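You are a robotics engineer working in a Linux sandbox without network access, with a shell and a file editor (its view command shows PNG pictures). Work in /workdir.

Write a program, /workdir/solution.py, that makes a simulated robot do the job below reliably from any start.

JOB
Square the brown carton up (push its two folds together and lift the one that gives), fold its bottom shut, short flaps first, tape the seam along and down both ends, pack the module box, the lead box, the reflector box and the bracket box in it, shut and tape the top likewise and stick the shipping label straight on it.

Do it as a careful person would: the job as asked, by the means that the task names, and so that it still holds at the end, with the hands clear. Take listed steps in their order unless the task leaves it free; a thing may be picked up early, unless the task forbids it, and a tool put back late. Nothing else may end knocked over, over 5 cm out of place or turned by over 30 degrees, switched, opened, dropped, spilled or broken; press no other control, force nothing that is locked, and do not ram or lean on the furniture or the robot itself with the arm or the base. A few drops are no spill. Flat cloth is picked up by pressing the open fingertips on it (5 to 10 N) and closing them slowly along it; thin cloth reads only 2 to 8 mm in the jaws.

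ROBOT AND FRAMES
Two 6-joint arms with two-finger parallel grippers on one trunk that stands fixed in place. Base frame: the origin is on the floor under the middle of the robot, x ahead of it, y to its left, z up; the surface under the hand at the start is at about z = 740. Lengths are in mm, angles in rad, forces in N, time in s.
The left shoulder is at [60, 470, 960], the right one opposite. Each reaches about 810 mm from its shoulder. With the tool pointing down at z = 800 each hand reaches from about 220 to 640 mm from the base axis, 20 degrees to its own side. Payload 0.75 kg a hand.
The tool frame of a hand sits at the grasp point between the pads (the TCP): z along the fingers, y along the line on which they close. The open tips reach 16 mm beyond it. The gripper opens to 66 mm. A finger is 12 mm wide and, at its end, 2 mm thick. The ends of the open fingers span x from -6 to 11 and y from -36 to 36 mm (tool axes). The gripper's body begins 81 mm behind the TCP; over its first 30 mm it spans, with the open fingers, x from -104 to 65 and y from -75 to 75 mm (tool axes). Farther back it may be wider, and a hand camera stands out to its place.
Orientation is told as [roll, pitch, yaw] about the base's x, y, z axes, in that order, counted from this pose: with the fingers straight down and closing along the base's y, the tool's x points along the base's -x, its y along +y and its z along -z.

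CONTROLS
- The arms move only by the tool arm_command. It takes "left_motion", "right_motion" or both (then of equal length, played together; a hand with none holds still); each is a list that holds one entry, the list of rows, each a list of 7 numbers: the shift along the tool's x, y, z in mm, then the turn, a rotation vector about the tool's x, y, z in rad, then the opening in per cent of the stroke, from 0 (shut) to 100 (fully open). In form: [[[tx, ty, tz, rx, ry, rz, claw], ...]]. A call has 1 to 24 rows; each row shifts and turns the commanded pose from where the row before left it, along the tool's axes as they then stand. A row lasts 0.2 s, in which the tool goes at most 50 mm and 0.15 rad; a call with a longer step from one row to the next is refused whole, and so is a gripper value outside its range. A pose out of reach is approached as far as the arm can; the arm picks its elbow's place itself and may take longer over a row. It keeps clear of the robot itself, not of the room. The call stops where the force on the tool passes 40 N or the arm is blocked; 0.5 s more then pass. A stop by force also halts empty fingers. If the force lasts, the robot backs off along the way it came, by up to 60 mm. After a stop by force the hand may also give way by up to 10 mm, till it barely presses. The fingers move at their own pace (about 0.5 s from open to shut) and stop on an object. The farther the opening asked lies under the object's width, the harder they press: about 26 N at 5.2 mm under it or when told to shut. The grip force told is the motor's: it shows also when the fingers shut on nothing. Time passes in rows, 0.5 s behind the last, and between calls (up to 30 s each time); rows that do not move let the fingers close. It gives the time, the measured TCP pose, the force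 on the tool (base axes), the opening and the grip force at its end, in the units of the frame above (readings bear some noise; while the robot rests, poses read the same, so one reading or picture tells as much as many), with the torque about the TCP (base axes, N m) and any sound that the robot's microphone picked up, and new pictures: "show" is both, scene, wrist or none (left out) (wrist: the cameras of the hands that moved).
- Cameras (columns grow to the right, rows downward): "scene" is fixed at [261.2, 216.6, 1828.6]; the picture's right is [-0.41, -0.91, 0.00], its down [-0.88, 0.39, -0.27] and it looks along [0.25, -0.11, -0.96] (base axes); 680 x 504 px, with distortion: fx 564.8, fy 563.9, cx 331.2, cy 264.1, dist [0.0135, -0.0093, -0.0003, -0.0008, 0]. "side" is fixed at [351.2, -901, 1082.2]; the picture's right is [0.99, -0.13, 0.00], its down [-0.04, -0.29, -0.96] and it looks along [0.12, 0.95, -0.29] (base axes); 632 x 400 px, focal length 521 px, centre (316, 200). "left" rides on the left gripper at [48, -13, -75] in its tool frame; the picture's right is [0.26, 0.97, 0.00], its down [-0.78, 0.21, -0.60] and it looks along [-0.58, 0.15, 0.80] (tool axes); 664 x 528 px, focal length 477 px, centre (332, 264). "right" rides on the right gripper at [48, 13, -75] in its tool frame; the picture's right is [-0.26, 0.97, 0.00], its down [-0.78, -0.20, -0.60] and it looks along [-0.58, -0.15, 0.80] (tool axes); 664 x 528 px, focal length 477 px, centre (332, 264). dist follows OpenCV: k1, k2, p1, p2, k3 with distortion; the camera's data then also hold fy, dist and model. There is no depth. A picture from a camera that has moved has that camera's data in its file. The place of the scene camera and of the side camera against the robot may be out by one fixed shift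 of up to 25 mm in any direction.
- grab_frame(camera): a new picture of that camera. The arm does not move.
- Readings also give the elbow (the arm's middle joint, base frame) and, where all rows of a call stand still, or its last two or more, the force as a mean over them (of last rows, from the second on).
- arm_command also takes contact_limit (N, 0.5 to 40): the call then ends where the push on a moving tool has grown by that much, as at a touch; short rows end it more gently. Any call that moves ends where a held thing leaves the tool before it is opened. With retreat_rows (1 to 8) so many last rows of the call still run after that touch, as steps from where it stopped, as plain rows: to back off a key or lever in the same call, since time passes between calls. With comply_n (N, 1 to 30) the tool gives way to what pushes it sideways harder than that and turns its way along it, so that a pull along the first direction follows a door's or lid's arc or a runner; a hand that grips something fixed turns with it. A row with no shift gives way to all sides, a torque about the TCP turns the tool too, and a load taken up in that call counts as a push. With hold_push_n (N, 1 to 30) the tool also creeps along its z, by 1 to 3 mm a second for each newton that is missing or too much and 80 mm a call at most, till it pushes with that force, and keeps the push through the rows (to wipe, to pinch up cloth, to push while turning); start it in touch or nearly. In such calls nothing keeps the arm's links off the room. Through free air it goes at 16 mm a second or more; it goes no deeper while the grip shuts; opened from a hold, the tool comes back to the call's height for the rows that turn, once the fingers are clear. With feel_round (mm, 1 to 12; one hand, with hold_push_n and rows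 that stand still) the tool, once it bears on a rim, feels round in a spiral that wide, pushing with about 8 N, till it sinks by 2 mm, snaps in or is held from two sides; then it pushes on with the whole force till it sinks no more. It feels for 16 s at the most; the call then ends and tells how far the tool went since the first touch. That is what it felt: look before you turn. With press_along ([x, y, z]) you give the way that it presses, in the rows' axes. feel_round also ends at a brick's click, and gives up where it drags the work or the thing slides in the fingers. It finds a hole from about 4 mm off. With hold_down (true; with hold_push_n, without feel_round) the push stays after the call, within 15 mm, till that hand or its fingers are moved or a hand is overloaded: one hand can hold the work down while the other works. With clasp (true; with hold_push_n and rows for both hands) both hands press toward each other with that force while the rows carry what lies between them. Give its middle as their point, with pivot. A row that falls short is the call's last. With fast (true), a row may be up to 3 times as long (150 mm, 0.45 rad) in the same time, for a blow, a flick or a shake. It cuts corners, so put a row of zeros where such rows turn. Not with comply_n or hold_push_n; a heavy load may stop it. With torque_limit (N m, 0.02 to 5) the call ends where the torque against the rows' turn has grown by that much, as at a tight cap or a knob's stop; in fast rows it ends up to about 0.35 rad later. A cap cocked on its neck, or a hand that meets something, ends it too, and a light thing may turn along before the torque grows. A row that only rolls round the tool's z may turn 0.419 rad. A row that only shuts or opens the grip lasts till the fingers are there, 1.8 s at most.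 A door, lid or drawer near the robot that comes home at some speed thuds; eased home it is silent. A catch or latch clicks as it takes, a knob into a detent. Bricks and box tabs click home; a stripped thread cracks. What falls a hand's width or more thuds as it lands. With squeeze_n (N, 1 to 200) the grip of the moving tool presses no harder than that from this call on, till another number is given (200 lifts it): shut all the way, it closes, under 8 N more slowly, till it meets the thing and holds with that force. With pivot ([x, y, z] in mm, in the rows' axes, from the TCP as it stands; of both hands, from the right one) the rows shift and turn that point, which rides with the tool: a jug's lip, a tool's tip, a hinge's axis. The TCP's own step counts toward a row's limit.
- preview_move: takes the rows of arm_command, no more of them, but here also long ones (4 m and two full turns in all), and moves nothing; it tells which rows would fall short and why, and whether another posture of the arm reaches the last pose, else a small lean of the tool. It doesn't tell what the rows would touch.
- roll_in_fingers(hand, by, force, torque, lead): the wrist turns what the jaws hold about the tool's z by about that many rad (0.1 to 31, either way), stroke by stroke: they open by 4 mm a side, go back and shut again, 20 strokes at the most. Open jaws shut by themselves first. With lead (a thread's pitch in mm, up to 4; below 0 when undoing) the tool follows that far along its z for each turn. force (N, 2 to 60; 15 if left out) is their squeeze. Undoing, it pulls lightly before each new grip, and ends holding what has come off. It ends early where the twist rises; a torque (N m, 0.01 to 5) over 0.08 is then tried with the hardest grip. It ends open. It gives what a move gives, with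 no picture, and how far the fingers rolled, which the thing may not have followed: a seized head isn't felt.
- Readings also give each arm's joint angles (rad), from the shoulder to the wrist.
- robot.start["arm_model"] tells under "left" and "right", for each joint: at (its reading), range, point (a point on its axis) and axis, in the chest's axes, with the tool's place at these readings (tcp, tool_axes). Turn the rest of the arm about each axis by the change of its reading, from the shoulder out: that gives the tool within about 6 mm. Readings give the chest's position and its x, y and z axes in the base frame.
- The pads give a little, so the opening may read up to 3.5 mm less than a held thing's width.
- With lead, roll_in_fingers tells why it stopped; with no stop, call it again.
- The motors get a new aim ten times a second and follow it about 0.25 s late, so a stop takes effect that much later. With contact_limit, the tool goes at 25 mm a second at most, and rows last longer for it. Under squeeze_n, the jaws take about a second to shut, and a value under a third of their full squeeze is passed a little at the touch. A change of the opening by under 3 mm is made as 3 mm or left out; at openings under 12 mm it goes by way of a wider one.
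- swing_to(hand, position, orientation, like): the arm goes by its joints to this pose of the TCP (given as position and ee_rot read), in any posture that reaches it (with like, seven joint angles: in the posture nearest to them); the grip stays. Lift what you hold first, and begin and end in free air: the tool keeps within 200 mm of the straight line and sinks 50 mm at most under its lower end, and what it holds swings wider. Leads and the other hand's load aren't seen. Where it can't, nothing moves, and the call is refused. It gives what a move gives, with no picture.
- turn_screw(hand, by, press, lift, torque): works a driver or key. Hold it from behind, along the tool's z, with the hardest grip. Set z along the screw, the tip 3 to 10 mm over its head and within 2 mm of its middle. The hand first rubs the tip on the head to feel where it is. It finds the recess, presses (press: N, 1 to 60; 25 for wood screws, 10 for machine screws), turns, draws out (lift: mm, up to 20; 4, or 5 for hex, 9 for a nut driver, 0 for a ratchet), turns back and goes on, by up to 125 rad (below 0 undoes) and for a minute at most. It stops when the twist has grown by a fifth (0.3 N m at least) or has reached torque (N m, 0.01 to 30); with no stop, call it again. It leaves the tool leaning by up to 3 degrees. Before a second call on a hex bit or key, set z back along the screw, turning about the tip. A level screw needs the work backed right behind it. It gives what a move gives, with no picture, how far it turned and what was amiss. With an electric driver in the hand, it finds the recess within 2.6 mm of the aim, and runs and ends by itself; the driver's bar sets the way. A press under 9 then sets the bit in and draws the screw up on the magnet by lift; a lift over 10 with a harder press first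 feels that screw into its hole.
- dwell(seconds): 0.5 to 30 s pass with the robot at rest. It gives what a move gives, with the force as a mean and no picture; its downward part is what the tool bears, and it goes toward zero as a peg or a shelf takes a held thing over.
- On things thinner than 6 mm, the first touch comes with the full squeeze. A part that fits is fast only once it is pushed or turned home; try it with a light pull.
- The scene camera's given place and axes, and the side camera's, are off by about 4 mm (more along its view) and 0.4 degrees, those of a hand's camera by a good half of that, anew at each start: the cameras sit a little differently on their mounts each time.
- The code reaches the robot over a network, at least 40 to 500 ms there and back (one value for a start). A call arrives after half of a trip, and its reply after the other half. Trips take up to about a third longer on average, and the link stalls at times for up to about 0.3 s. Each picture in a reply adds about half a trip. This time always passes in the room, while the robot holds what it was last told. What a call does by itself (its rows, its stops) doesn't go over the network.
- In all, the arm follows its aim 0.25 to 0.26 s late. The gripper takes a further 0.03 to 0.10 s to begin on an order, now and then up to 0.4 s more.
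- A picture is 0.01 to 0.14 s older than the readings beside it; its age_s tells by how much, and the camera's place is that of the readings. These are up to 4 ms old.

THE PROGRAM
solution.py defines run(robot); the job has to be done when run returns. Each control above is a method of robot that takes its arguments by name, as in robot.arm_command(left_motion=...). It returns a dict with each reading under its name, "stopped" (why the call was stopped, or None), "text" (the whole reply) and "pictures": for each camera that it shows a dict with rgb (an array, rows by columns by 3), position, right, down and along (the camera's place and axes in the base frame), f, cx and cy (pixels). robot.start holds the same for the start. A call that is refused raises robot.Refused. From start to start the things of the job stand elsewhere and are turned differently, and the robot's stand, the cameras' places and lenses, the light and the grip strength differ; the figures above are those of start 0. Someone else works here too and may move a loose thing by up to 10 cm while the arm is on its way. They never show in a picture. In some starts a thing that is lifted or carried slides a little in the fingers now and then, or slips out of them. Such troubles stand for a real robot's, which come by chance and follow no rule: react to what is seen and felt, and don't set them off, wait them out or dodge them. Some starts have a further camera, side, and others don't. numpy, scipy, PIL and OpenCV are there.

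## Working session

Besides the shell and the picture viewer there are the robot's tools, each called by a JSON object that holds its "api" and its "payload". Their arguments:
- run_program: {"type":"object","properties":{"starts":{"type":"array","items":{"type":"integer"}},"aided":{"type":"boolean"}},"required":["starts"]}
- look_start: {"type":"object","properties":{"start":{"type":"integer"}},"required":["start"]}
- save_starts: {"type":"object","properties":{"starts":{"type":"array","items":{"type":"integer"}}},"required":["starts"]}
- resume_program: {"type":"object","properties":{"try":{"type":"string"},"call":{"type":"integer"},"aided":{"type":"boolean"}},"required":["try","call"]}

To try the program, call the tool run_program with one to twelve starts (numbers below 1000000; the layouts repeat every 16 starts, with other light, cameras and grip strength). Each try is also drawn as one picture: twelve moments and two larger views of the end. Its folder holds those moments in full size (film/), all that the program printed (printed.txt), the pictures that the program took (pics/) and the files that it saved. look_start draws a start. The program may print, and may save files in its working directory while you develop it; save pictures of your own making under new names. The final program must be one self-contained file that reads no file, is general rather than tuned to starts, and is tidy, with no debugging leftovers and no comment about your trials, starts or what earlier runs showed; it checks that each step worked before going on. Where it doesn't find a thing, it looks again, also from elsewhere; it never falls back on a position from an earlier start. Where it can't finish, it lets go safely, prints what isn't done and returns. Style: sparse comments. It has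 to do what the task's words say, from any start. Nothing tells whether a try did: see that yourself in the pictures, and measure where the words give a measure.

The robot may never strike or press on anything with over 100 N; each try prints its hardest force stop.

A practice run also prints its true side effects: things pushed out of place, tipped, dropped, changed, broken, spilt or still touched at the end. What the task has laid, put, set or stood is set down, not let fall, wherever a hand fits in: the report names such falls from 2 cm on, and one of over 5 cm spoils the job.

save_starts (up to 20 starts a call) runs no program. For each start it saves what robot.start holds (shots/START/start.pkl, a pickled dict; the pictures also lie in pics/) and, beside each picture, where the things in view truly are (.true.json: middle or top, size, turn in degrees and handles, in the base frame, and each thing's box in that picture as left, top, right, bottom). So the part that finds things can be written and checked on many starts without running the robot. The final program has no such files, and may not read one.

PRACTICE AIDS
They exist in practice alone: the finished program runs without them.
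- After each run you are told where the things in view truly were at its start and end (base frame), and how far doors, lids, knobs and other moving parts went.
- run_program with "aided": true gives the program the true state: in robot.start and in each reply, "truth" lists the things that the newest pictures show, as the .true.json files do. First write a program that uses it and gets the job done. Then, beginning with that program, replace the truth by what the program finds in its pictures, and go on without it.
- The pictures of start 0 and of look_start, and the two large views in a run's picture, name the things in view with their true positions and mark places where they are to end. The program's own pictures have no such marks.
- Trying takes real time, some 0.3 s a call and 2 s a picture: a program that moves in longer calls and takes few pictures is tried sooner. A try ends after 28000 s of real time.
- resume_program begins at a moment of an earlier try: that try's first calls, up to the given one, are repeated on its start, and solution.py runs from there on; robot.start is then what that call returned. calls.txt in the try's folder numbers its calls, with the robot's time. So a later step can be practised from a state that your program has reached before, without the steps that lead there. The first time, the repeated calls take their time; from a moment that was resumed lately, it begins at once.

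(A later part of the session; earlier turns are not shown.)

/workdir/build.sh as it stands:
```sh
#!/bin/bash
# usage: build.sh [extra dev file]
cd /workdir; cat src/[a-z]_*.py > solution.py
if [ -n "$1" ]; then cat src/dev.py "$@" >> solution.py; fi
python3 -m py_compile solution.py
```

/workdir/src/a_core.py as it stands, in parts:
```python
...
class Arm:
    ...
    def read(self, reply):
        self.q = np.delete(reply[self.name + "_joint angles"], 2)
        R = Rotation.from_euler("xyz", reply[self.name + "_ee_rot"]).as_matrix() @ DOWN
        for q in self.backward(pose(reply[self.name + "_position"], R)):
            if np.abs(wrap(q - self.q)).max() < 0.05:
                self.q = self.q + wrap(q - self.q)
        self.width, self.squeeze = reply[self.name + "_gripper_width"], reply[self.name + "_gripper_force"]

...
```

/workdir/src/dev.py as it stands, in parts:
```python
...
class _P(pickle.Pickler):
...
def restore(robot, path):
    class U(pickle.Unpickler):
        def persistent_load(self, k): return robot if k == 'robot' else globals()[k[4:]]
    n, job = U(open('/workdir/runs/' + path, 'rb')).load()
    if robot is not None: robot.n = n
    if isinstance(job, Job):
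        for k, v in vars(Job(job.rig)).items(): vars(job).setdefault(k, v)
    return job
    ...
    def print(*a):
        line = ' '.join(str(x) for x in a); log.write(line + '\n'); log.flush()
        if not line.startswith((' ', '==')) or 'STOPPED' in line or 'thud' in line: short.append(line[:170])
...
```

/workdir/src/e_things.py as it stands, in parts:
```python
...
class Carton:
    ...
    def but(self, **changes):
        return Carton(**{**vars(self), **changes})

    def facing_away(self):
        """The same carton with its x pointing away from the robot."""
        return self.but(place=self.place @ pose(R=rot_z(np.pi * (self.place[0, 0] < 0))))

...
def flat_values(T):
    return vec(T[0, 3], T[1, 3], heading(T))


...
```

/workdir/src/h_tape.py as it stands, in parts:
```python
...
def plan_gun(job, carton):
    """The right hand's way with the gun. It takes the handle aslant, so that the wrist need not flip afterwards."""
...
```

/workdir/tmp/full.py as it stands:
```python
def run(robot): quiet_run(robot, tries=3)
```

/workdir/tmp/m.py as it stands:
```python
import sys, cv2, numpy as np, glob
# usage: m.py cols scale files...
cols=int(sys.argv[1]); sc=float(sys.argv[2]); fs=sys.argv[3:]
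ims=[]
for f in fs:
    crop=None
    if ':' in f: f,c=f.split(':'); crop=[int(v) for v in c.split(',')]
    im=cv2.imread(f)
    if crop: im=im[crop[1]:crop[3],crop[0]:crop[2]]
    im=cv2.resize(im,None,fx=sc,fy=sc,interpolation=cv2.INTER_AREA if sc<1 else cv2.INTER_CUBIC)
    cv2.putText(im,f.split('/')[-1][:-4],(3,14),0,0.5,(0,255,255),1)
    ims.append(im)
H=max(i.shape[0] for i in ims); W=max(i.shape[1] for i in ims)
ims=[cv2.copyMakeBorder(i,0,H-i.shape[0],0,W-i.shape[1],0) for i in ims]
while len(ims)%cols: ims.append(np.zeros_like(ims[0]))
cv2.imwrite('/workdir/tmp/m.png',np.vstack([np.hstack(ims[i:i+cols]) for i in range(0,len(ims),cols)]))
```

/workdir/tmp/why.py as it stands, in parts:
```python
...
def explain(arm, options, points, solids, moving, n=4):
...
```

```bash
cd /workdir; for s in 35 37; do grep -v "^  glance" runs/109_start$s/log.txt | tail -16 | cut -c1-260; echo; done; cat tmp/why.py; sed -n '/^def rate/,/^def glide/p' src/b_room.py
```

```text
== ck_05_fold_short_flaps: call 175 t 446 cpu 16
  survey [181] [398.  89.] az 70 177 th 90 short 88 long 0 | true [([326.0, 120.0, 866.0], -110.0, 90)]
  survey [201] [383. -14.] az -28 177 th 90 short 88 long 0 | true [([342.0, -79.0, 866.0], -28.0, 90)]
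== ck_06_fold_long_flaps: call 220 t 644 cpu 22
  survey [227] [386. -14.] az -28 177 th 90 short 88 long 56 | true [([344.0, -78.0, 866.0], -29.0, 90)]
tape seam: the right hand finds no way to get there
    misses left [-1.4 -0.6 -1.6] F [3.2, 5.3, 1.8] w 0.0 right [-0.   0.1 -0.4] F [1.3, -0.2, -5.7] w 0.0
  survey [228] [386. -14.] az -28 177 th 90 short 88 long 56 | true [([344.0, -78.0, 866.0], -29.0, 90)]
tape seam: the right hand finds no way to get there
    misses left [-1.4 -0.6 -1.6] F [3.2, 5.3, 1.8] w 0.0 right [-0.   0.1 -0.4] F [1.3, -0.2, -5.7] w 0.0
  survey [229] [386. -14.] az -28 177 th 90 short 88 long 56 | true [([344.0, -78.0, 866.0], -29.0, 90)]
tape seam: the right hand finds no way to get there
    misses left [-1.4 -0.6 -1.6] F [3.2, 5.3, 1.8] w 0.0 right [-0.   0.1 -0.4] F [1.3, -0.2, -5.7] w 0.0
GAVE UP Failed('the right hand finds no way to get there') ['tape_seam:2485', 'take_gun:2258', 'plan_gun:2219', 'rate:507', 'check:22']
== ck_failed: call 229 t 652 cpu 24
end [231] | true [([344.0, -78.0, 866.0], -29.0, 90)]

== ck_05_fold_short_flaps: call 238 t 535 cpu 27
  survey [244] [398.  91.] az 69 177 th 90 short 88 long 0 | true [([331.0, 120.0, 866.0], -113.0, 90)]
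  survey [264] [366. -11.] az -29 177 th 90 short 88 long 0 | true [([331.0, -75.0, 866.0], -29.0, 90)]
== ck_06_fold_long_flaps: call 280 t 724 cpu 31
  survey [287] [368. -10.] az -31 177 th 90 short 88 long 59 | true [([332.0, -74.0, 866.0], -30.0, 90)]
tape seam: the right hand finds no way to get there
    misses left [-2.  -1.4 -0.8] F [3.5, 4.2, 1.5] w 0.0 right [1.  0.6 0.9] F [1.4, 0.1, -3.1] w 0.0
  survey [288] [368. -10.] az -31 177 th 90 short 88 long 59 | true [([332.0, -74.0, 866.0], -30.0, 90)]
tape seam: the right hand finds no way to get there
    misses left [-2.  -1.4 -0.8] F [3.5, 4.2, 1.5] w 0.0 right [1.  0.6 0.9] F [1.4, 0.1, -3.1] w 0.0
  survey [289] [368. -10.] az -31 177 th 90 short 88 long 60 | true [([332.0, -74.0, 866.0], -30.0, 90)]
tape seam: the right hand finds no way to get there
    misses left [-2.  -1.4 -0.8] F [3.5, 4.2, 1.5] w 0.0 right [1.  0.6 0.9] F [1.4, 0.1, -3.1] w 0.0
GAVE UP Failed('the right hand finds no way to get there') ['tape_seam:2485', 'take_gun:2258', 'plan_gun:2219', 'rate:507', 'check:22']
== ck_failed: call 289 t 732 cpu 32
end [291] | true [([332.0, -74.0, 866.0], -30.0, 90)]

exec(open('/workdir/tmp/lib.py').read())
_rate=rate; LOG=[]
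def rate(arm, options, points, solids, enough=20.0, moving=(), bend=0):
    try: return _rate(arm, options, points, solids, enough, moving, bend)
    except Failed:
        LOG.append((arm, options, points, solids, moving)); raise
def explain(arm, options, points, solids, moving, n=4):
    rows=[]
    for i,(cost,poses,tag) in enumerate(options):
        d=[room(poses,points,[s]) for s in solids]; k=int(np.argmin(d))
        mv=min([room([T], points, there) for T, there in zip(poses, moving)],default=999)
        sp=posture_for(arm, poses[:1]+through(poses,20,.15), arm.aim)[0]
        pl=room(poses,OPEN_HAND,[PLATE]); pi=int(np.argmin([room([T],points,[solids[k]]) for T in poses]))
        w=np.linalg.norm(np.array(poses)[:, :3] @ (0, 0, -HAND, 1) - arm.shoulder, axis=1).max()
        rows.append((min(d[k],mv,pl,sp*100+6),f'#{i} cost {cost:.2f} solid {k}/{len(solids)} at {solids[k].T[:3,3].round()} pose {pi} d {d[k]:.0f} plate {pl:.0f} moving {mv:.0f} spare {sp:.2f} wrist {w:.0f} z {(poses[0][:3,2]*100).round()}'))
    print(arm.name,len(options),'options')
    for r in sorted(rows,key=lambda r:-r[0])[:n]: print('   ',r[1])
def rate(arm, options, points, solids, enough=20.0, moving=(), bend=0):
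    """Of (cost, poses, tag) options, the one that the arm passes best: its whole cost, tag and first posture."""
    ranked = []
    for cost, poses, tag in options:
        if np.linalg.norm(np.array(poses)[:, :3] @ (0, 0, -HAND, 1) - arm.shoulder, axis=1).max() > UPPER + FORE + 10:
            continue
        clear = min(room(poses, points, solids), room(poses, OPEN_HAND, [PLATE]),
                    *(room([T], points, there) for T, there in zip(poses, moving)))
        if clear > 4:
            ranked.append((cost + 2 * max(0.0, 1 - clear / enough) ** 2, poses, tag))
    best = None
    for cost, poses, tag in sorted(ranked, key=lambda option: option[0]):
        if best and cost > best[0]:
            break
        spare, q = posture_for(arm, poses[:1] + through(poses, 20, 0.15), arm.aim, bend)
        cost += 3 * max(0.0, 1 - spare / 0.25) ** 2
        if spare > -0.02 and (best is None or cost < best[0]):
            best = (cost, tag, q)
    check(best, f"the {arm.name} hand finds no way to get there")
    return best


def choose(*arguments):
    return rate(*arguments)[1:]


def cheapest(plan, candidates, tried=30):
    """Of (least cost, candidate) pairs, the result of the plan that costs least; plan gives (cost, result)."""
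    best, trouble = None, Failed("there is no room")
    for least, candidate in sorted(candidates, key=lambda pair: pair[0])[:tried]:
        if best and least > best[0] - 0.2:
            break
        try:
            cost, result = plan(candidate)
        except Failed as why:
            trouble = why
            continue
        if best is None or least + cost < best[0]:
            best = (least + cost, result)
    if best is None:
        raise trouble
    return best[1]


def hand_solids(T, opening):
    return [Solid(T @ pose((3, 0, 2)), (26, opening + 20, 28)), Solid(T @ pose((0, 0, -42)), (54, opening + 56, 64)),
            Solid(T @ pose((0, 0, -86)), (44, 154, 26)), Solid(T @ pose((44, 0, -83)), (44, 50, 24)),
            Solid(T @ pose((-50, 0, -117)), (122, 48, 42)), Solid(T @ pose((0, 0, -165)), (70, 70, 110), 20)]


def arm_solids(arm):
    _, elbow, wrist, _ = arm.links(arm.aim)
    fore = pose((elbow + wrist) / 2, tool_axes(wrist - elbow, vec(0.3, 1, 0.1)))
    upper = pose((elbow + arm.shoulder) / 2, tool_axes(elbow - arm.shoulder, vec(0.3, 1, 0.1)))
    return [Solid(fore, (70, 70, FORE + 50), 30), Solid(upper, (80, 80, UPPER + 50), 30),
            *hand_solids(arm.goal(), arm.width)]


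def clearance(arm, q, points, solids):
    """The least room that the hand, what it carries and the forearm have in this posture."""
    _, elbow, wrist, R = arm.links(q + arm.zero)
    P = np.vstack([points @ R.T + wrist + HAND * R[:, 2], np.linspace(elbow, wrist, 7)])
    least = distances(solids, apply(arm.foot, P))
    return min(least[:-7].min(), least[-7:].min() - 38)


def displaced(arm, q, shift, back=0.0):
    found = arm.solve(shifted(arm.place(q) @ pose((0, 0, -back)), shift), q)
    fits = found is not None and margin(found) > 0 and found[2] > min(0.65, q[2] - 0.02) and np.abs(found - q).max() < 1.2
    return found if fits else None


def escape(arm, q, room_at, want):
    """Postures that lead from q out of a tight place by its widest passage."""
    steps = [tuple(d) for d in block((-1, 1), (-1, 1), (0, 1), 1.1)]
    ahead, seen = [(room_at(q), room_at(q), (0, 0, 0), [q])], {(0, 0, 0)}
    while ahead and len(seen) < 900:
        ahead.sort(key=lambda node: node[0] + 0.1 * node[1])
        least, here, cell, way = ahead.pop()
        if here >= want:
            return way
        for near in {tuple(np.add(cell, step)) for step in steps} - seen:
            seen.add(near)
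            found = displaced(arm, q, 12 * vec(*near))
            there = 0 if found is None else room_at(found)
            if there > min(6, least - 2) and found is not None:
                ahead.append((min(least, there), there, near, way + [found]))
    return [q]


def route(arm, start, goal, room_at, want, tries):
    """Postures that lead from start to goal by straight joint moves with room to spare, or None."""
    def tool(q):
        return arm.forward(q)[:3, 3]

    ends = [(tool(q), min(room_at(q), want) - 4) for q in (start, goal)]

    def free(a, b):
        n = 2 + int(np.abs((b - a) * (620, 620, 500, 200, 250, 110)).sum() / 35)
        for t in sorted(np.linspace(0, 1, n), key=lambda t: abs(t - 0.5)):
            q = a + t * (b - a)
            if room_at(q) < min([want] + [least + 0.15 * np.linalg.norm(tool(q) - p) for p, least in ends]):
                return False
        return True

    if free(start, goal):
        return [goal]
    lifts = [(60, 0), (0, 70), (120, 30), (60, 110), (200, 60), (280, 110)]
    outs, ins = ([end] + [q for q in (displaced(arm, end, up * EZ, back) for up, back in lifts) if q is not None and free(end, q)]
                 for end in (start, goal))
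    pairs = sorted(((i, j) for i in range(len(outs)) for j in range(len(ins))), key=sum)
    for i, j in pairs[1:]:
        if free(outs[i], ins[j]):
            return [outs[i]] * (i > 0) + [ins[j]] * (j > 0) + [goal]
    rng = np.random.default_rng(0)
    for _ in range(tries):
        a, b = outs[rng.integers(len(outs))], ins[rng.integers(len(ins))]
        via = a + rng.uniform(0.2, 0.8, 6) * (b - a) + rng.normal(0, 0.3, 6) - vec(0, 0.3, 0, 0, 0, 0)
        if margin(via) > 0.05 and via[2] > 0.65 and free(a, via) and free(via, b):
            return [a, via, b, goal]
    return None


def glide(rig, arm, goal):
```

```bash
cd /workdir; ./build.sh tmp/full.py; cat > tmp/a1.py <<'E'
exec(open('/workdir/tmp/why.py').read())
for s in (35,37):
    job=restore(None,f'109_start{s}/ck_failed.pkl')
    print(s,'gun',flat_values(job.places['tape gun'])*(1,1,57.3),'carton',flat_values(job.carton.place)*(1,1,57.3),'board',flat_values(job.board)*(1,1,57.3), {k:flat_values(v).round() for k,v in job.places.items()})
    try: plan_gun(job,job.carton.facing_away())
    except Failed: explain(*LOG[-1],n=5)
    j0=restore(None,f'109_start{s}/ck_06_fold_long_flaps.pkl')
    print(' before gun',flat_values(j0.places['tape gun'])*(1,1,57.3), plan_gun(j0,j0.carton.facing_away().but(long=50.))[0])
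E
python3 tmp/a1.py; cat tmp/dry.py | head -70
```

```text
35 gun [ 492.9 -171.     4.3] carton [386.2 -13.7 -28.2] board [667.6  51.9   0.1] {'tape gun': array([ 493., -171.,    0.]), 'label': array([554., 377.,  -0.]), 'module box': array([258., 458.,   1.]), 'lead box': array([382., 383.,  -1.]), 'reflector box': array([375., 490.,  -2.]), 'bracket box': array([ 372., -327.,    0.])}
right 24 options
    #15 cost 2.53 solid 7/8 at [386. -14. 851.] pose 1 d 3 plate 172 moving 999 spare 0.07 wrist 501 z [ -2.  26. -97.]
    #16 cost 1.78 solid 7/8 at [386. -14. 851.] pose 1 d 3 plate 172 moving 999 spare 0.07 wrist 467 z [ -2.  26. -97.]
    #21 cost 4.68 solid 7/8 at [386. -14. 851.] pose 1 d 3 plate 172 moving 999 spare 0.03 wrist 578 z [ -2.  26. -97.]
    #22 cost 3.36 solid 7/8 at [386. -14. 851.] pose 1 d 3 plate 172 moving 999 spare 0.02 wrist 518 z [ -2.  26. -97.]
    #23 cost 2.35 solid 7/8 at [386. -14. 851.] pose 5 d 3 plate 172 moving 999 spare 0.02 wrist 470 z [ -2.  26. -97.]
 before gun [ 492.8 -171.2    4.2] 4.002714829606823
37 gun [ 487.7 -163.8    9.3] carton [368.4 -10.3 -30.8] board [695.2 -22.3  -2.1] {'tape gun': array([ 488., -164.,    0.]), 'label': array([561., 409.,  -0.]), 'module box': array([345., 436.,   2.]), 'reflector box': array([454., 343.,  -1.]), 'bracket box': array([ 328., -360.,   -1.]), 'lead box': array([417., 598.,  -0.])}
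right 24 options
    #13 cost 1.27 solid 7/8 at [368. -10. 848.] pose 1 d 4 plate 170 moving 999 spare 0.18 wrist 462 z [ -4.  26. -97.]
    #15 cost 2.93 solid 7/8 at [368. -10. 848.] pose 1 d 4 plate 170 moving 999 spare 0.09 wrist 518 z [ -4.  26. -97.]
    #16 cost 2.03 solid 7/8 at [368. -10. 848.] pose 1 d 4 plate 170 moving 999 spare 0.08 wrist 477 z [ -4.  26. -97.]
    #21 cost 5.13 solid 7/8 at [368. -10. 848.] pose 1 d 4 plate 170 moving 999 spare -0.01 wrist 596 z [ -4.  26. -97.]
    #22 cost 3.79 solid 7/8 at [368. -10. 848.] pose 1 d 4 plate 170 moving 999 spare -0.01 wrist 536 z [ -4.  26. -97.]
 before gun [ 487.3 -163.4    9.4] 2.5865921468392177
# kinematic dry run with perfect perception: python3 tmp/dry.py layouts...
import sys
exec(open('/workdir/tmp/lib.py').read())
TR = pickle.load(open('/workdir/tmp/layouts.pkl', 'rb'))
class Fake:
    class Refused(Exception): pass
    def __init__(s, n): s.start = pickle.load(open(f'/workdir/shots/{n}/start.pkl', 'rb')); s.t = 0; s.calls = 0
    def reply(s, **k):
        r = dict(time=s.t, stopped=None, text='heard: rip', pictures={}, truth=[])
        for a in RIG.arms:
            T = a.forward(a.aim); r[a.name + '_position'] = T[:3, 3]; r[a.name + '_ee_rot'] = Rotation.from_matrix(T[:3, :3] @ DOWN).as_euler('xyz'); r[a.name + '_joint angles'] = np.insert(a.aim, 2, 0)
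            w = 0
            for name, P in list(JOB.places.items()):
                if name == 'tape gun' and np.linalg.norm(apply(P, (-39, -18, 0)) - T[:3, 3]) < 15: w = 22
                if name in BOXES and distances([Solid(P, JOB.sizes[name])], T[:3, 3])[0] < 8 and s.open[a.name]: w = np.abs(T[:3, 1] @ P[:3, :3]) @ JOB.sizes[name]
            if a in JOB.held: w = a.width
            r[a.name + '_gripper_width'] = max(a.claw * .66, w); r[a.name + '_gripper_force'] = 26; r[a.name + '_contact_force'] = r[a.name + '_ft_torque'] = [0, 0, 0]
            s.open[a.name] = r[a.name + '_gripper_width'] > 10
        s.calls += 1
        return r
    open = dict(left=True, right=True)
    arm_command = swing_to = dwell = grab_frame = reply
def fake_survey(job, *expected, free=(), wanted=()):
    job.park()
    c = job.carton
    if c.lying and c.angle > 30: c.angle = 45.0
    if 'drawn' in vars(job): job.places[job.drawn[0]] = job.drawn[1]; del job.drawn
Job.survey = fake_survey; Job.glance = lambda job: None
Job.sight = lambda *a: True
Job.sight_carton = lambda job, view, expected, *a, **k: expected[0]
Rig.look = lambda *a: None
tape_on = lambda *a: np.ones(3)
def seam_taped(job):
    job.n_seam = getattr(job, 'n_seam', 0) + 1
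    return 0.0 if job.n_seam == 3 else 1.0
seen_inside = lambda *a: True
sight_label = lambda job, T: T
sight_roller = lambda job, **k: None
press_wall = lambda *a: (12, 7, 0)
Job.look_in_hand = lambda *a: None
_draw = draw_near
def draw_near(job, name):
    B = job.places[name]; job.drawn = (name, shifted(B, -75 * unit((B[:3, 3] - job.rig.left.shoulder) * (1, 1, 0)))); print('   (draw near)', name); _draw(job, name)
_slide, _take = slide_gun, take_box
def slide_gun(job, T): print('   (slide gun)', (flat_values(T) * (1, 1, 57.3)).round()); _slide(job, T)
_pb = Job.put_back
def put_back(job, arm):
    name = job.held[arm][0]; _pb(job, arm)
    if name != 'tape gun': print('   (aside)', name, (flat_values(job.places[name]) * (1, 1, 57.3)).round())
Job.put_back = put_back
def dry(n, verbose=False):
    global RIG, JOB
    robot = Fake(n % 16); RIG = Rig(robot); JOB = job = Job(RIG); L = TR[n]
    job.edge, job.board, job.carton = L['edge'], planar(*L['board']), Carton(planar(*L['carton']), angle=2.0, lying=True)
    job.span = L['span']; job.places = {k: v.copy() for k, v in L['places'].items()}; job.feeder = job.places['label']; job.gun_home = job.places['tape gun']
    for a in RIG.arms: RIG.swing(a, parked(a))
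    out = []
    for k, step in list(enumerate(FLAT_STEPS))[2:]:
        t = time.process_time(); c = robot.calls
        try: step[0](job, *step[1:])
        except Failed as e:
            print(n, 'FAILED', k, step[0].__name__, step[1:], e, [f'{f.name}:{f.lineno}' for f in traceback.extract_tb(e.__traceback__)][1:], _told(job.carton)); return job
        if verbose: print(' ', k, step[0].__name__, f'{time.process_time() - t:.1f}s {robot.calls - c} calls', _told(job.carton))
    stand_back(job)
    print(n, 'ok', robot.calls, 'calls', _told(job.carton), {k[:3]: v[:2, 3].round() for k, v in job.packed.items()})
    return job
if __name__ == '__main__':
    ns = [int(a) for a in sys.argv[1:]] or range(16)
    for n in ns: dry(n, len(ns) == 1); sys.stdout.flush()
```

```bash
cd /workdir; grep -v "^  glance" runs/109_start40/log.txt | tail -32 | cut -c1-220; ls runs/109_start40/pics | tail -30 | tr '\n' ' '
```

```text
   #272 arm_command: heard: rip
   #279 arm_command: heard: rip
   #280 arm_command: heard: rip
   #285 arm_command: heard: rip
   #286 arm_command: heard: rip, rip, rip
   #297 arm_command: heard: rip, rip, rip
   #298 arm_command: heard: rip
   #306 arm_command: heard: rip
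   #309 arm_command: heard: snap
  survey [325] [371. -12.] az -31 177 th 90 short 88 long 62 | true [([332.0, -80.0, 866.0], -31.0, 90)] tape gun [ 508.  -397.9   -1.2]
== ck_07_tape_seam: call 337 t 816 cpu 30
  survey [343] [371. -12.] az -31 177 th 90 short 88 long 90 | true [([332.0, -80.0, 866.0], -31.0, 90)]
  survey [360] [393. -33.] az -12 177 th 90 short 88 long 90 | true [([376.0, -111.0, 866.0], -12.0, 90)]
  survey [381] [393. -32.] az -12 177 th 90 short 88 long 90 | true [([380.0, -110.0, 792.0], 168.0, 90)]
== ck_08_turn_over: call 382 t 895 cpu 34
  survey [383] [392. -31.] az -12 103 th 90 short 0 long 0 | true [([380.0, -110.0, 792.0], 168.0, 90)]
  survey [403] [388. -36.] az -11 103 th 90 short 0 long -57 | true [([376.0, -115.0, 792.0], 168.0, 90)]
== ck_09_spread_flaps: call 403 t 937 cpu 35
  survey [404] [388. -36.] az -11 103 th 90 short 0 long -57 | true [([376.0, -115.0, 792.0], 168.0, 90)]
== ck_10_pack: call 432 t 976 cpu 36
  survey [433] [388. -36.] az -11 103 th 90 short 0 long -57 | true [([376.0, -115.0, 792.0], 168.0, 90)]
  survey [450] [394.  13.] az -33 103 th 90 short 0 long -57 | true [([355.0, -56.0, 792.0], 146.0, 90)]
== ck_11_shove_module: call 458 t 1021 cpu 39
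pack: the lead box is nowhere in sight
    misses left [-2.9 -2.  -1. ] F [1.9, 2.0, 0.4] w 66.0 right [ 0.2  0.6 -0.7] F [4.0, -5.5, 3.4] w 66.0
pack: the lead box is nowhere in sight
    misses left [-2.6 -2.  -1. ] F [2.7, 1.4, 0.5] w 66.0 right [-0.   0.3 -1.4] F [4.2, -5.2, 3.1] w 66.0
pack: the lead box is nowhere in sight
    misses left [-2.4 -1.6 -0.7] F [2.5, 2.4, -0.7] w 66.0 right [ 0.   0.4 -0.7] F [4.7, -4.5, 1.7] w 66.0
GAVE UP Failed('the lead box is nowhere in sight') ['pack:2664', 'put_in:2643', 'survey:2959', 'survey:1379', 'find:1359']
== ck_failed: call 712 t 1322 cpu 48
end [714] | true [([355.0, -55.0, 792.0], 146.0, 90)]
675_left.json 675_left.png 682_left.json 682_left.png 688_left.json 688_left.png 694_right.json 694_right.png 700_right.json 700_right.png 706_left.json 706_left.png 712_left.json 712_left.png 718_right.json 718_right.png 724_right.json 724_right.png 731_left.json 731_left.png 737_left.json 737_left.png 744_right.json 744_right.png 751_right.json 751_right.png 754_scene.json 754_scene.png 755_side.json 755_side.png 
```

```bash
cd /workdir; ls runs/109_start40/pics/*.png | sed 's/.*\///' | awk -F_ '$1>440 && $1<520' | tr '\n' ' '; python3 tmp/m.py 2 1 runs/109_start40/pics/754_scene.png $(ls runs/109_start40/pics/*.png | awk -F'[/_]' '$5>485' | grep left | head -1)
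```

```text
441_scene.png 442_scene.png 446_left.png 457_scene.png 470_scene.png 471_scene.png 479_scene.png 488_scene.png 493_scene.png 500_scene.png 506_left.png 513_left.png 519_left.png 
```

View /workdir/tmp/m.png

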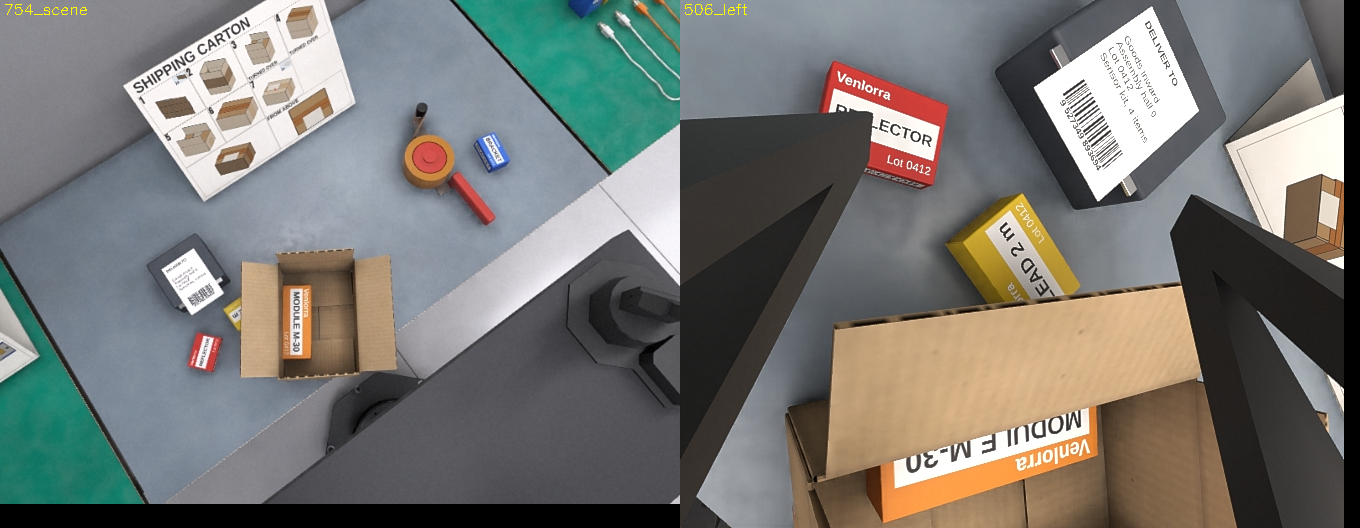

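```bash
cd /workdir; for s in 39 45; do grep -n -B4 -A5 "STOPPED" runs/109_start$s/log.txt | cut -c1-230; echo; done; grep -B3 -A8 "STOPPED" runs/109_start42/log.txt | cut -c1-230;  grep -B3 -A5 "STOPPED" runs/109_start38/log.txt | cut -c1-230
```

```text
48-  glance [391] | true [403.  42. 792.] az -11 axis [  0   0 100] th 88 bb=90 fb=90
49-  survey [402] [394.  31.] az -9 103 th 90 short 0 long -58 | true [([386.0, -42.0, 792.0], 170.0, 90)]
50-== ck_09_spread_flaps: call 402 t 1025 cpu 35
51-  survey [403] [394.  31.] az -9 103 th 90 short 0 long -58 | true [([386.0, -42.0, 792.0], 170.0, 90)]
52:   #412 arm_command: stopped in row 6 (left hand): the force on the tool passed its limit at 52 N (the readings are from after the stop); the commanded pose is now the measured one | STOPPED stopped in row 6 (left hand): 
53-pack: stopped in row 6 (left hand): the force on the tool passed its limit at 52 N (the readings are from after the stop); the commanded pose is now the measured one
54-    misses left [0. 0. 0.] F [0.5, 2.1, 7.2] w 66.1 right [-2.4  1.6 -1.6] F [0.9, 0.0, -0.7] w 0.0
55-  survey [416] [394.  31.] az -9 103 th 90 short 0 long -58 | true [([386.0, -42.0, 792.0], 170.0, 90)]
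56-  glance [431] | true [397.  34. 792.] az -10 axis [  0   0 100] th 88 bb=90 bt=-59 fb=90 ft=-59
57-== ck_10_pack: call 444 t 1088 cpu 37

50-  glance [391] | true [402.  42. 792.] az -11 axis [  0   0 100] th 87 bb=90 fb=90
51-  survey [402] [397.  41.] az -9 103 th 90 short 0 long -57 | true [([389.0, -37.0, 792.0], 169.0, 90)]
52-== ck_09_spread_flaps: call 402 t 1028 cpu 30
53-  survey [403] [398.  41.] az -9 103 th 90 short 0 long -57 | true [([389.0, -37.0, 792.0], 169.0, 90)]
54:   #410 arm_command: stopped in row 6 (left hand): the force on the tool passed its limit at 40 N (the readings are from after the stop); the commanded pose is now the measured one | STOPPED stopped in row 6 (left hand): 
55-pack: stopped in row 6 (left hand): the force on the tool passed its limit at 40 N (the readings are from after the stop); the commanded pose is now the measured one
56-    misses left [0. 0. 0.] F [1.0, -1.8, 2.9] w 65.6 right [-3.2  1.8 -1.6] F [0.1, -0.5, 1.3] w 0.0
57-  survey [414] [397.  41.] az -9 103 th 90 short 0 long -57 | true [([389.0, -37.0, 792.0], 169.0, 90)] module box [ 356.1  255.9 -104.1]
58-  glance [422] | true [400.  39. 792.] az -11 axis [  0   0 100] th 87 bb=90 bt=-57 fb=90 ft=-60
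59-  survey [430] [401.  18.] az -14 103 th 90 short 0 long -57 | true [([385.0, -59.0, 792.0], 164.0, 90)]

  glance [542] | true [402.  -4. 792.] az -16 axis [  0   0 100] th 87 bb=90 bt=-56 fb=90 ft=-58
== ck_13_pack: call 555 t 1270 cpu 55
  survey [556] [402.  -6.] az -15 103 th 90 short 0 long -56 | true [([384.0, -78.0, 792.0], 164.0, 90)]
   #566 arm_command: stopped in row 7 (right hand): the held thing left the tool; the commanded pose is now the measured one | STOPPED stopped in row 7 (right hand): the held thing left the tool; the commanded pose is now
pack: stopped in row 7 (right hand): the held thing left the tool; the commanded pose is now the measured one
    misses left [-2.3 -2.4 -1.2] F [0.1, -0.4, 1.1] w 58.9 right [0. 0. 0.] F [-0.7, -0.2, 0.2] w 0.0
  survey [568] [402.  -6.] az -15 103 th 90 short 0 long -56 | true [([384.0, -78.0, 792.0], 164.0, 90)] bracket box [ 411.  -550.5   46.5]
  glance [585] | true [402.  -4. 792.] az -16 axis [  0   0 100] th 87 bb=90 bt=-56 fb=90 ft=-58
== ck_14_pack: call 601 t 1338 cpu 58
  survey [602] [402.  -6.] az -15 103 th 90 short 0 long -56 | true [([384.0, -78.0, 792.0], 164.0, 90)]
  glance [610] | true [402.  -4. 792.] az -16 axis [  0   0 100] th 87 bb=90 bt=-56 fb=90 ft=-58
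  survey [620] [401.  -7.] az -49 103 th 90 short 0 long -56 | true [([345.0, -57.0, 792.0], 130.0, 90)]
  survey [58] [309.  40.] az 4 lying th -0 short 0 long 0 | true [([312.0, 40.0, 742.0], -87.0, 0)]
  survey [59] [308.  41.] az 4 lying th 2 short 0 long 0 | true [([312.0, 40.0, 742.0], -87.0, 0)]
  glance [68] | true [316. -35. 747.] az -87 axis [100   6   0] th 2 
   #74 arm_command: stopped in row 4 (right hand): the force on the tool passed its limit at 40 N (the readings are from after the stop); the commanded pose is now the measured one | STOPPED stopped in row 4 (right hand)
open flat: stopped in row 4 (right hand): the force on the tool passed its limit at 40 N (the readings are from after the stop); the commanded pose is now the measured one
    misses left [0. 0. 0.] F [7.1, -0.7, 5.1] w 0.0 right [0. 0. 0.] F [5.7, 1.5, 0.4] w 0.0
  survey [83] [317.  43.] az 4 lying th -0 short 0 long 0 | true [([320.0, 43.0, 742.0], -87.0, 0)]
  survey [84] [316.  44.] az 3 lying th 2 short 0 long 0 | true [([320.0, 43.0, 742.0], -87.0, 0)]
  glance [91] | true [323. -32. 747.] az -87 axis [100   5   0] th 2 
```

```bash
cd /workdir; cat src/j_label.py; python3 tmp/m.py 3 1.4 $(for s in 36 38 39 41 42 43 44 45 46; do ls runs/109_start$s/pics/*scene.png | tail -1 | sed 's/$/:190,110,500,400/'; done)
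```

```text
# ---------------------------------------------------------------- the label

LABEL_END = LABEL[0] / 2
PINCH = vec(13 - LABEL_END, 0, 0)
DROOP = rad(11)
DABS = [(s, 0) for s in (30, 49, 12, -5, -22, -37, -51)] + [(s * way, 27 * way) for way in (1, -1) for s in range(-50, 51, 20)]


def pinching(up, tilt):
    return lower_finger(0, 90 - tilt, up, 0)[0]


def plan_peel(job):
    """The left hand's way onto the label's free end and off the feeder with it."""
    label, options = job.places["label"], []
    for up in (1, -1):
        for turn in (0, 20, -20):
            for tilt in (14, 20, 26):
                spots = [((-45, 0, 12), tilt), ((-25, 0, 0), tilt), ((0, 0, 0), tilt), ((0, 0, 12), tilt + 4),
                         ((4, 0, 40), 32), ((-10, 0, 100), 32)]
                poses = [label @ tip_at(PINCH + d, rot_z(rad(turn)) @ pinching(up, t)) for d, t in spots]
                options.append((tilt / 20 + abs(turn) / 10, poses, (poses, label @ pose(PINCH, rot_y(rad(tilt) + DROOP)) @ pose(-PINCH))))
    return choose(job.rig.left, options, np.vstack([BODY, finger_points(26)]), job.solids("label") + [job.carton.bulk(), TOP], 12)


def laying(spot, hold):
    """The left hand's way down with the label: the far end touches first and the hand swings about it."""
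    first = spot @ pose((LABEL_END, 0, 0), rot_y(rad(26) + DROOP)) @ pose((-LABEL_END, 0, 0)) @ hold
    reach = LABEL_END - PINCH[0] - 2
    arc = [spot[:3, :3] @ (reach * vec(-np.cos(a), 0, np.sin(a))) for a in np.linspace(rad(26) + DROOP, rad(4), 12)]
    return [shifted(first, 40 * EZ)] + [shifted(first, point - arc[0]) for point in arc]


def plan_press(job, spot, solids=()):
    options = []
    for azimuth in (130, 100, 160, 70):
        for tilt in (25, 35):
            for roll in (0, 180):
                R = stance(azimuth, tilt, roll)
                poses = [spot @ touch(vec(*point, 0), EZ, R) for point in DABS]
                poses.insert(0, shifted(poses[0], 50 * EZ))
                if not solids or room(poses[:2], SHUT_HAND, solids) > 18:
                    options.append((tilt / 40, poses, poses))
    return rate(job.rig.right, options, SHUT_HAND, job.solids("label"))


def plan_label(job, carton, hold):
    """On which half of the top the label goes, and both hands' ways there."""
    def plan(spot):
        way = laying(spot, hold)
        beside = Solid(carton.top() @ pose((0, 0, -55)), (2 * END, WIDTH + 6, 106))
        cost, _, posture = rate(job.rig.left, [(0, way + [shifted(way[-1], spot[:3, :3] @ (-50, 0, 30))], None)],
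                                BODY, job.solids("label") + [beside, TOP], 15)
        more, *pressing = plan_press(job, spot, hand_solids(way[-1], 12))
        return cost + more, (cost + more, spot, posture, pressing)

    top = carton.facing_away().top()
    return cheapest(plan, [(0, top @ pose((0, y, 0), rot_z(yaw))) for y in (31, -31) for yaw in (0, np.pi)])


def peel_label(job):
    rig, arm = job.rig, job.rig.left
    (poses, held), _ = plan_peel(job)
    hold = inv(held) @ poses[2]
    arrange(job, lambda carton: plan_label(job, carton, hold)[0] / 2, (-40, -55, -25, -70))
    (poses, held), posture = plan_peel(job)
    job.go(arm, posture, 26)
    job.glance()
    rig.move(arm, poses[1], step=8)
    rig.settle(arm, within=1.0)
    rig.move(arm, poses[2], step=5)
    rig.grip(arm, 0)
    rig.move(arm, *poses[3:], step=4, turn=0.04)
    job.take_up(arm, "label", inv(held) @ poses[2])
    job.loose.remove("label")


def sight_label(job, T):
    """The label's pose near T, shifted and turned in its own plane, or None."""
    view = job.rig.look()
    hands = [solid for arm in job.rig.arms for solid in arm_solids(arm)]
    hidden = view.shade(hands + board_plate(job.board))
    fit, share, x = best_fit(view, blobs(view.pale() & ~hidden, 300)[0], hidden,
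                             lambda v: [Solid(T @ planar(*v, 0), LABEL)], [np.zeros(3)], (8, 8, 0.2))
    return T @ planar(*x, 0) if fit > 0.8 and share > 0.45 else None


def lay_label(job):
    rig = job.rig
    left, right = rig.arms
    hold = job.held[left][1]
    _, spot, posture, (pressing, press_posture) = plan_label(job, job.carton, hold)
    job.go(left, posture)
    rig.settle(left)
    job.glance()
    seen = sight_label(job, left.place() @ inv(hold))
    if seen is None:
        job.let_go(left)
        job.loose.append("label")
        raise Failed("the label is not in the fingers")
    way = laying(spot, inv(seen) @ left.place())
    rig.move(left, *way[:2], step=6)
    rig.play({left: way[2:]})
    job.let_go(left)
    job.label = spot
    job.go(right, press_posture, 0)
    rig.move(right, shifted(pressing[1], 8 * EZ), step=12)
    rig.move(right, pressing[1], step=3)
    right.load = [(10 * EZ, TIP)]
    rig.play({right: [pressing[1]] * 2})
    lower = way[-1][:3, 1] * np.sign(way[-1][2, 1])
    rig.play({left: [shifted(way[-1], lower * opening / 2) for opening in (4, 8, 12, 12, 12)]}, {left: [12] * 5})
    rig.move(left, shifted(left.goal(), spot[:3, :3] @ (-22, 0, 1)), step=3)
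    rig.move(left, shifted(left.goal(), spot[:3, :3] @ (-30, 0, 30)), step=8)
    lift_off(rig, right)


def press_label(job):
    rig, arm = job.rig, job.rig.right
    _, poses, posture = plan_press(job, job.label)
    job.go(arm, posture, 0)
    rig.move(arm, shifted(poses[1], 8 * EZ), step=12)
    dab = [(7, 0), (3, 0), (0, 9), (0, 9), (1, 0), (7, 0)]
    rig.play({arm: [shifted(T, up * EZ) for T in poses[1:] for up, _ in dab]},
             loads={arm: [[(push * EZ, TIP)] for _ in DABS for _, push in dab]})
    lift_off(rig, arm)


def stick_label(job):
    left = job.rig.left
    job.survey(wanted=["label"] * ("label" in job.loose))
    if "label" in job.loose:
        peel_label(job)
    if left in job.held:
        lay_label(job)
    job.park(left)
    press_label(job)
    job.survey()
    top = job.carton.top()
    spots = [top @ pose((0, y, 0)) for y in (31, -31)]
    seen = [inv(top) @ T for T in (sight_label(job, spot) for spot in spots) if T is not None]
    check(seen and abs(wrap(heading(seen[0]), np.pi)) < rad(5), "the label does not lie straight on the carton")
```

View /workdir/tmp/m.png

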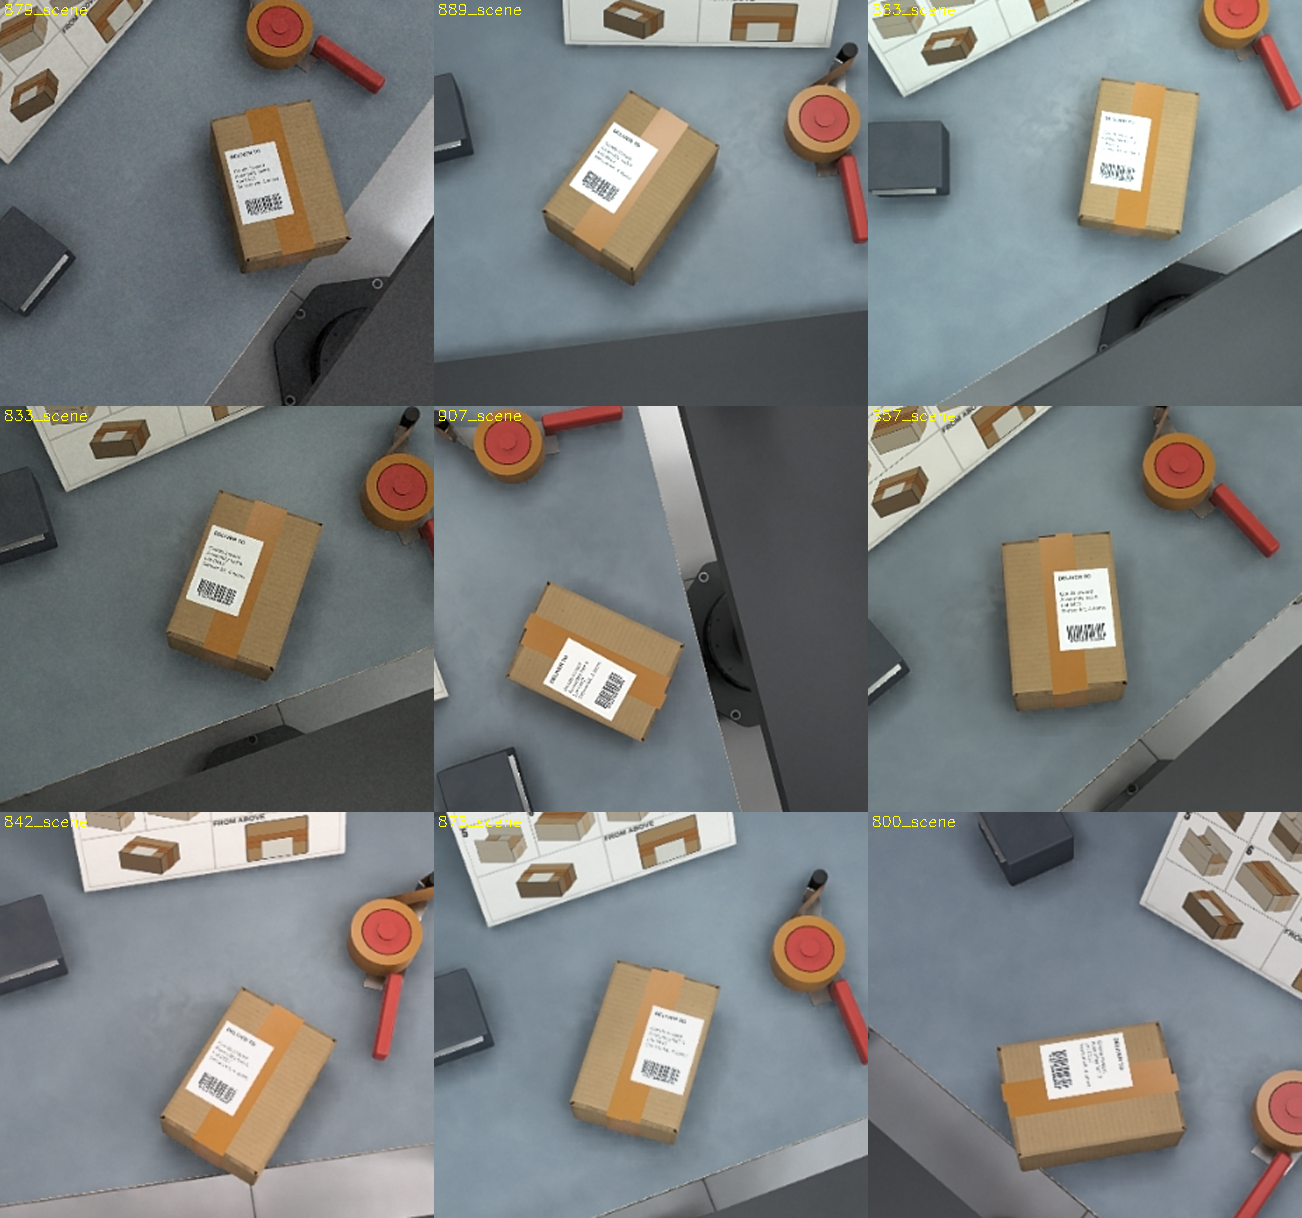

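```bash
cd /workdir; cat tmp/lib.py; sed -n 408,414p runs/109_start39/calls.txt | cut -c1-200; ls runs/109_start39/pics/*.png | sed 's/.*\///' | awk -F_ '$1>435 && $1<475' | tr '\n' ' '; ls runs/109_start45/pics/*.png | sed 's/.*\///' | awk -F_ '$1>435 && $1<475' | tr '\n' ' '; cat src/a_core.py | sed -n '/^class Rig/,$p'
```

```text
import glob
for _f in sorted(glob.glob('/workdir/src/[a-z]_*.py')) + ['/workdir/src/dev.py']: exec(compile(open(_f).read(), _f, 'exec'))
def bgr(a): return np.clip(a, 0, 255).astype(np.uint8)[..., ::-1].copy()
def show(ims, cols, sc=1):
    ims=[cv2.resize(i,None,fx=sc,fy=sc,interpolation=cv2.INTER_AREA) for i in ims]
    H=max(i.shape[0] for i in ims); W=max(i.shape[1] for i in ims)
    ims=[cv2.copyMakeBorder(i,0,H-i.shape[0],0,W-i.shape[1],0) for i in ims]
    while len(ims)%cols: ims.append(np.zeros_like(ims[0]))
    cv2.imwrite('/workdir/tmp/m.png',np.vstack([np.hstack(ims[i:i+cols]) for i in range(0,len(ims),cols)]))
def load_view(job, path, opening=None):
    """A stored picture as Rig.look would give it."""
    from PIL import Image
    path = path if path.startswith('/') else '/workdir/runs/' + path
    pic = json.load(open(path[:-4] + '.json')); pic['rgb'] = np.asarray(Image.open(path).convert('RGB'))
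    name = path[:-4].split('_')[-1]; arm = dict(left=job.rig.left, right=job.rig.right).get(name)
    old = Rig.call; Rig.call = lambda *a, **k: dict(pictures={name: pic})
    try: v = job.rig.look(arm)
    finally: Rig.call = old
    if opening is not None: v.opening = opening
    return v
def overlay(view, solids, mask=None, hidden=None, colour=(0, 255, 0)):
    im = bgr(view.rgb)
    if hidden is not None: im[hidden] = im[hidden] // 2 + (60, 0, 0)
    if mask is not None: cv2.drawContours(im, cv2.findContours(np.uint8(mask), cv2.RETR_LIST, cv2.CHAIN_APPROX_NONE)[0], -1, (0, 0, 255), 1)
    cv2.drawContours(im, cv2.findContours(np.uint8(view.shade(solids)), cv2.RETR_LIST, cv2.CHAIN_APPROX_NONE)[0], -1, colour, 1)
    return im
408 1034.1 s arm_command
409 1035.1 s arm_command
410 1036.1 s arm_command
411 1037.2 s arm_command
412 1039.1 s arm_command
413 1042.3 s arm_command
414 1044.0 s swing_to
443_scene.png 444_scene.png 448_left.png 457_scene.png 460_left.png 472_scene.png 441_scene.png 442_scene.png 446_left.png 453_scene.png 461_scene.png 469_scene.png 473_left.png class Rig:
    """Moves the arms along true poses and takes calibrated pictures."""

    def __init__(self, robot):
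        self.robot = robot
        self.left, self.right = Arm("left", robot.start), Arm("right", robot.start)
        self.arms = (self.left, self.right)
        self.scene_error = np.zeros(6)
        self.white = {}
        self.heard = ""

    def call(self, name, **arguments):
        reply = getattr(self.robot, name)(**arguments)
        self.heard += " ".join(row for row in reply["text"].splitlines() if row.startswith("heard"))
        if "left_position" in reply:
            for arm in self.arms:
                arm.read(reply)
        return reply

    def other(self, arm):
        return self.right if arm is self.left else self.left

    def swing(self, arm, q):
        """A move through free air to these joint readings; False if the robot refuses it."""
        before = arm.aim, arm.way, arm.trim
        arm.trim = np.zeros(6)
        told = arm.command_for(q)
        T = arm.forward(told)
        try:
            reply = self.call("swing_to", hand=arm.name, position=T[:3, 3].tolist(),
                              orientation=Rotation.from_matrix(T[:3, :3] @ DOWN).as_euler("xyz").tolist(),
                              like=np.insert(told, 2, 0).tolist())
        except self.robot.Refused:
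            arm.aim, arm.way, arm.trim = before
            return False
        arm.told = T
        if reply["stopped"]:
            self.resume(arm)
            raise Failed(reply["stopped"])
        return True

    def resume(self, arm):
        """After a stop, the command lies where the tool has got to."""
        arm.aim, arm.way, arm.trim = arm.q.copy(), np.zeros(6), np.zeros(6)
        arm.told = arm.forward(arm.q)

    def play(self, paths, openings=None, loads=None):
        """Plays true poses, a row each, on one arm or both. openings and loads go by arm and row."""
        n = max(len(path) for path in paths.values())
        told = {}
        for arm, path in paths.items():
            qs = [arm.aim]
            for T in list(path) + [path[-1]] * (n - len(path)):
                q = arm.solve(T, qs[-1])
                if q is None or margin(q) < -0.03:
                    raise Failed(f"the {arm.name} hand cannot reach {T[:3, 3].round()}")
                qs.append(q)
            told[arm] = qs[1:]
        for arm, qs in told.items():
            extra = (loads or {}).get(arm, [()] * n)
            told[arm] = [arm.forward(arm.command_for(q, e)) for q, e in zip(qs, extra)]
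        rows = {arm: [] for arm in paths}
        for k in range(n):
            steps = [apart(arm.told, told[arm][k]) for arm in paths]
            parts = max(1, int(np.ceil(max(max(d / 48, a / 0.145) for d, a in steps))))
            for arm in paths:
                begin = arm.told
                if openings:
                    arm.claw = float(min(100, 100 * openings[arm][k] / STROKE))
                for j in range(parts):
                    T = blend(begin, told[arm][k], (j + 1) / parts)
                    D = inv(arm.told) @ T
                    rows[arm].append([*D[:3, 3].tolist(), *to_rotvec(D[:3, :3]).tolist(), arm.claw])
                    arm.told = T
        total = len(next(iter(rows.values())))
        size = int(np.ceil(total / np.ceil(total / 24)))
        for k in range(0, total, size):
            reply = self.call("arm_command", **{arm.name + "_motion": [r[k:k + size]] for arm, r in rows.items()})
            if reply["stopped"]:
                for arm in paths:
                    self.resume(arm)
                raise Failed(reply["stopped"])

    def move(self, arm, *poses, step=25.0, turn=0.1):
        self.play({arm: through([arm.goal(), *poses], step, turn)})

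    def wait(self, seconds):
        for _ in range(int(np.ceil(seconds / 30))):
            self.call("dwell", seconds=min(seconds, 30))

    def grip(self, arm, opening):
        """Opens or shuts the fingers to so many mm and gives the width they come to."""
        arm.claw = float(np.clip(100 * opening / STROKE, 0, 100))
        self.call("arm_command", **{arm.name + "_motion": [[[0, 0, 0, 0, 0, 0, arm.claw]] * 3]})
        return arm.width

    def settle(self, *arms, within=1.5, rounds=3):
        """Trims the commands till the free arms rest on their aims."""
        for _ in range(rounds):
            off = [arm for arm in arms if apart(arm.place(), arm.goal())[0] > within]
            if not off:
                break
            for arm in off:
                error = arm.aim - arm.q
                arm.trim = arm.trim + np.clip(error, -0.06, 0.06) * np.abs(arm.way)
                arm.way = np.where(np.abs(error) > rad(0.04), np.sign(error), arm.way)
            self.play({arm: [arm.goal()] for arm in off})

    def look(self, arm=None):
        """A picture from an arm's camera or, with no arm, from the scene camera."""
        name = arm.name if arm else "scene"
        picture = self.call("grab_frame", camera=name)["pictures"][name]
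        view = View(picture, self.white.get(name), arm)
        if arm:
            view.q = arm.solve(arm.foot @ view.T @ inv(arm.mount), arm.q)
            view.q = arm.q if view.q is None else view.q + arm.zero
            view.T = arm.place(view.q) @ arm.lens @ arm.mount
        else:
            view.T = nudged(view.T, self.scene_error)
        return view
```

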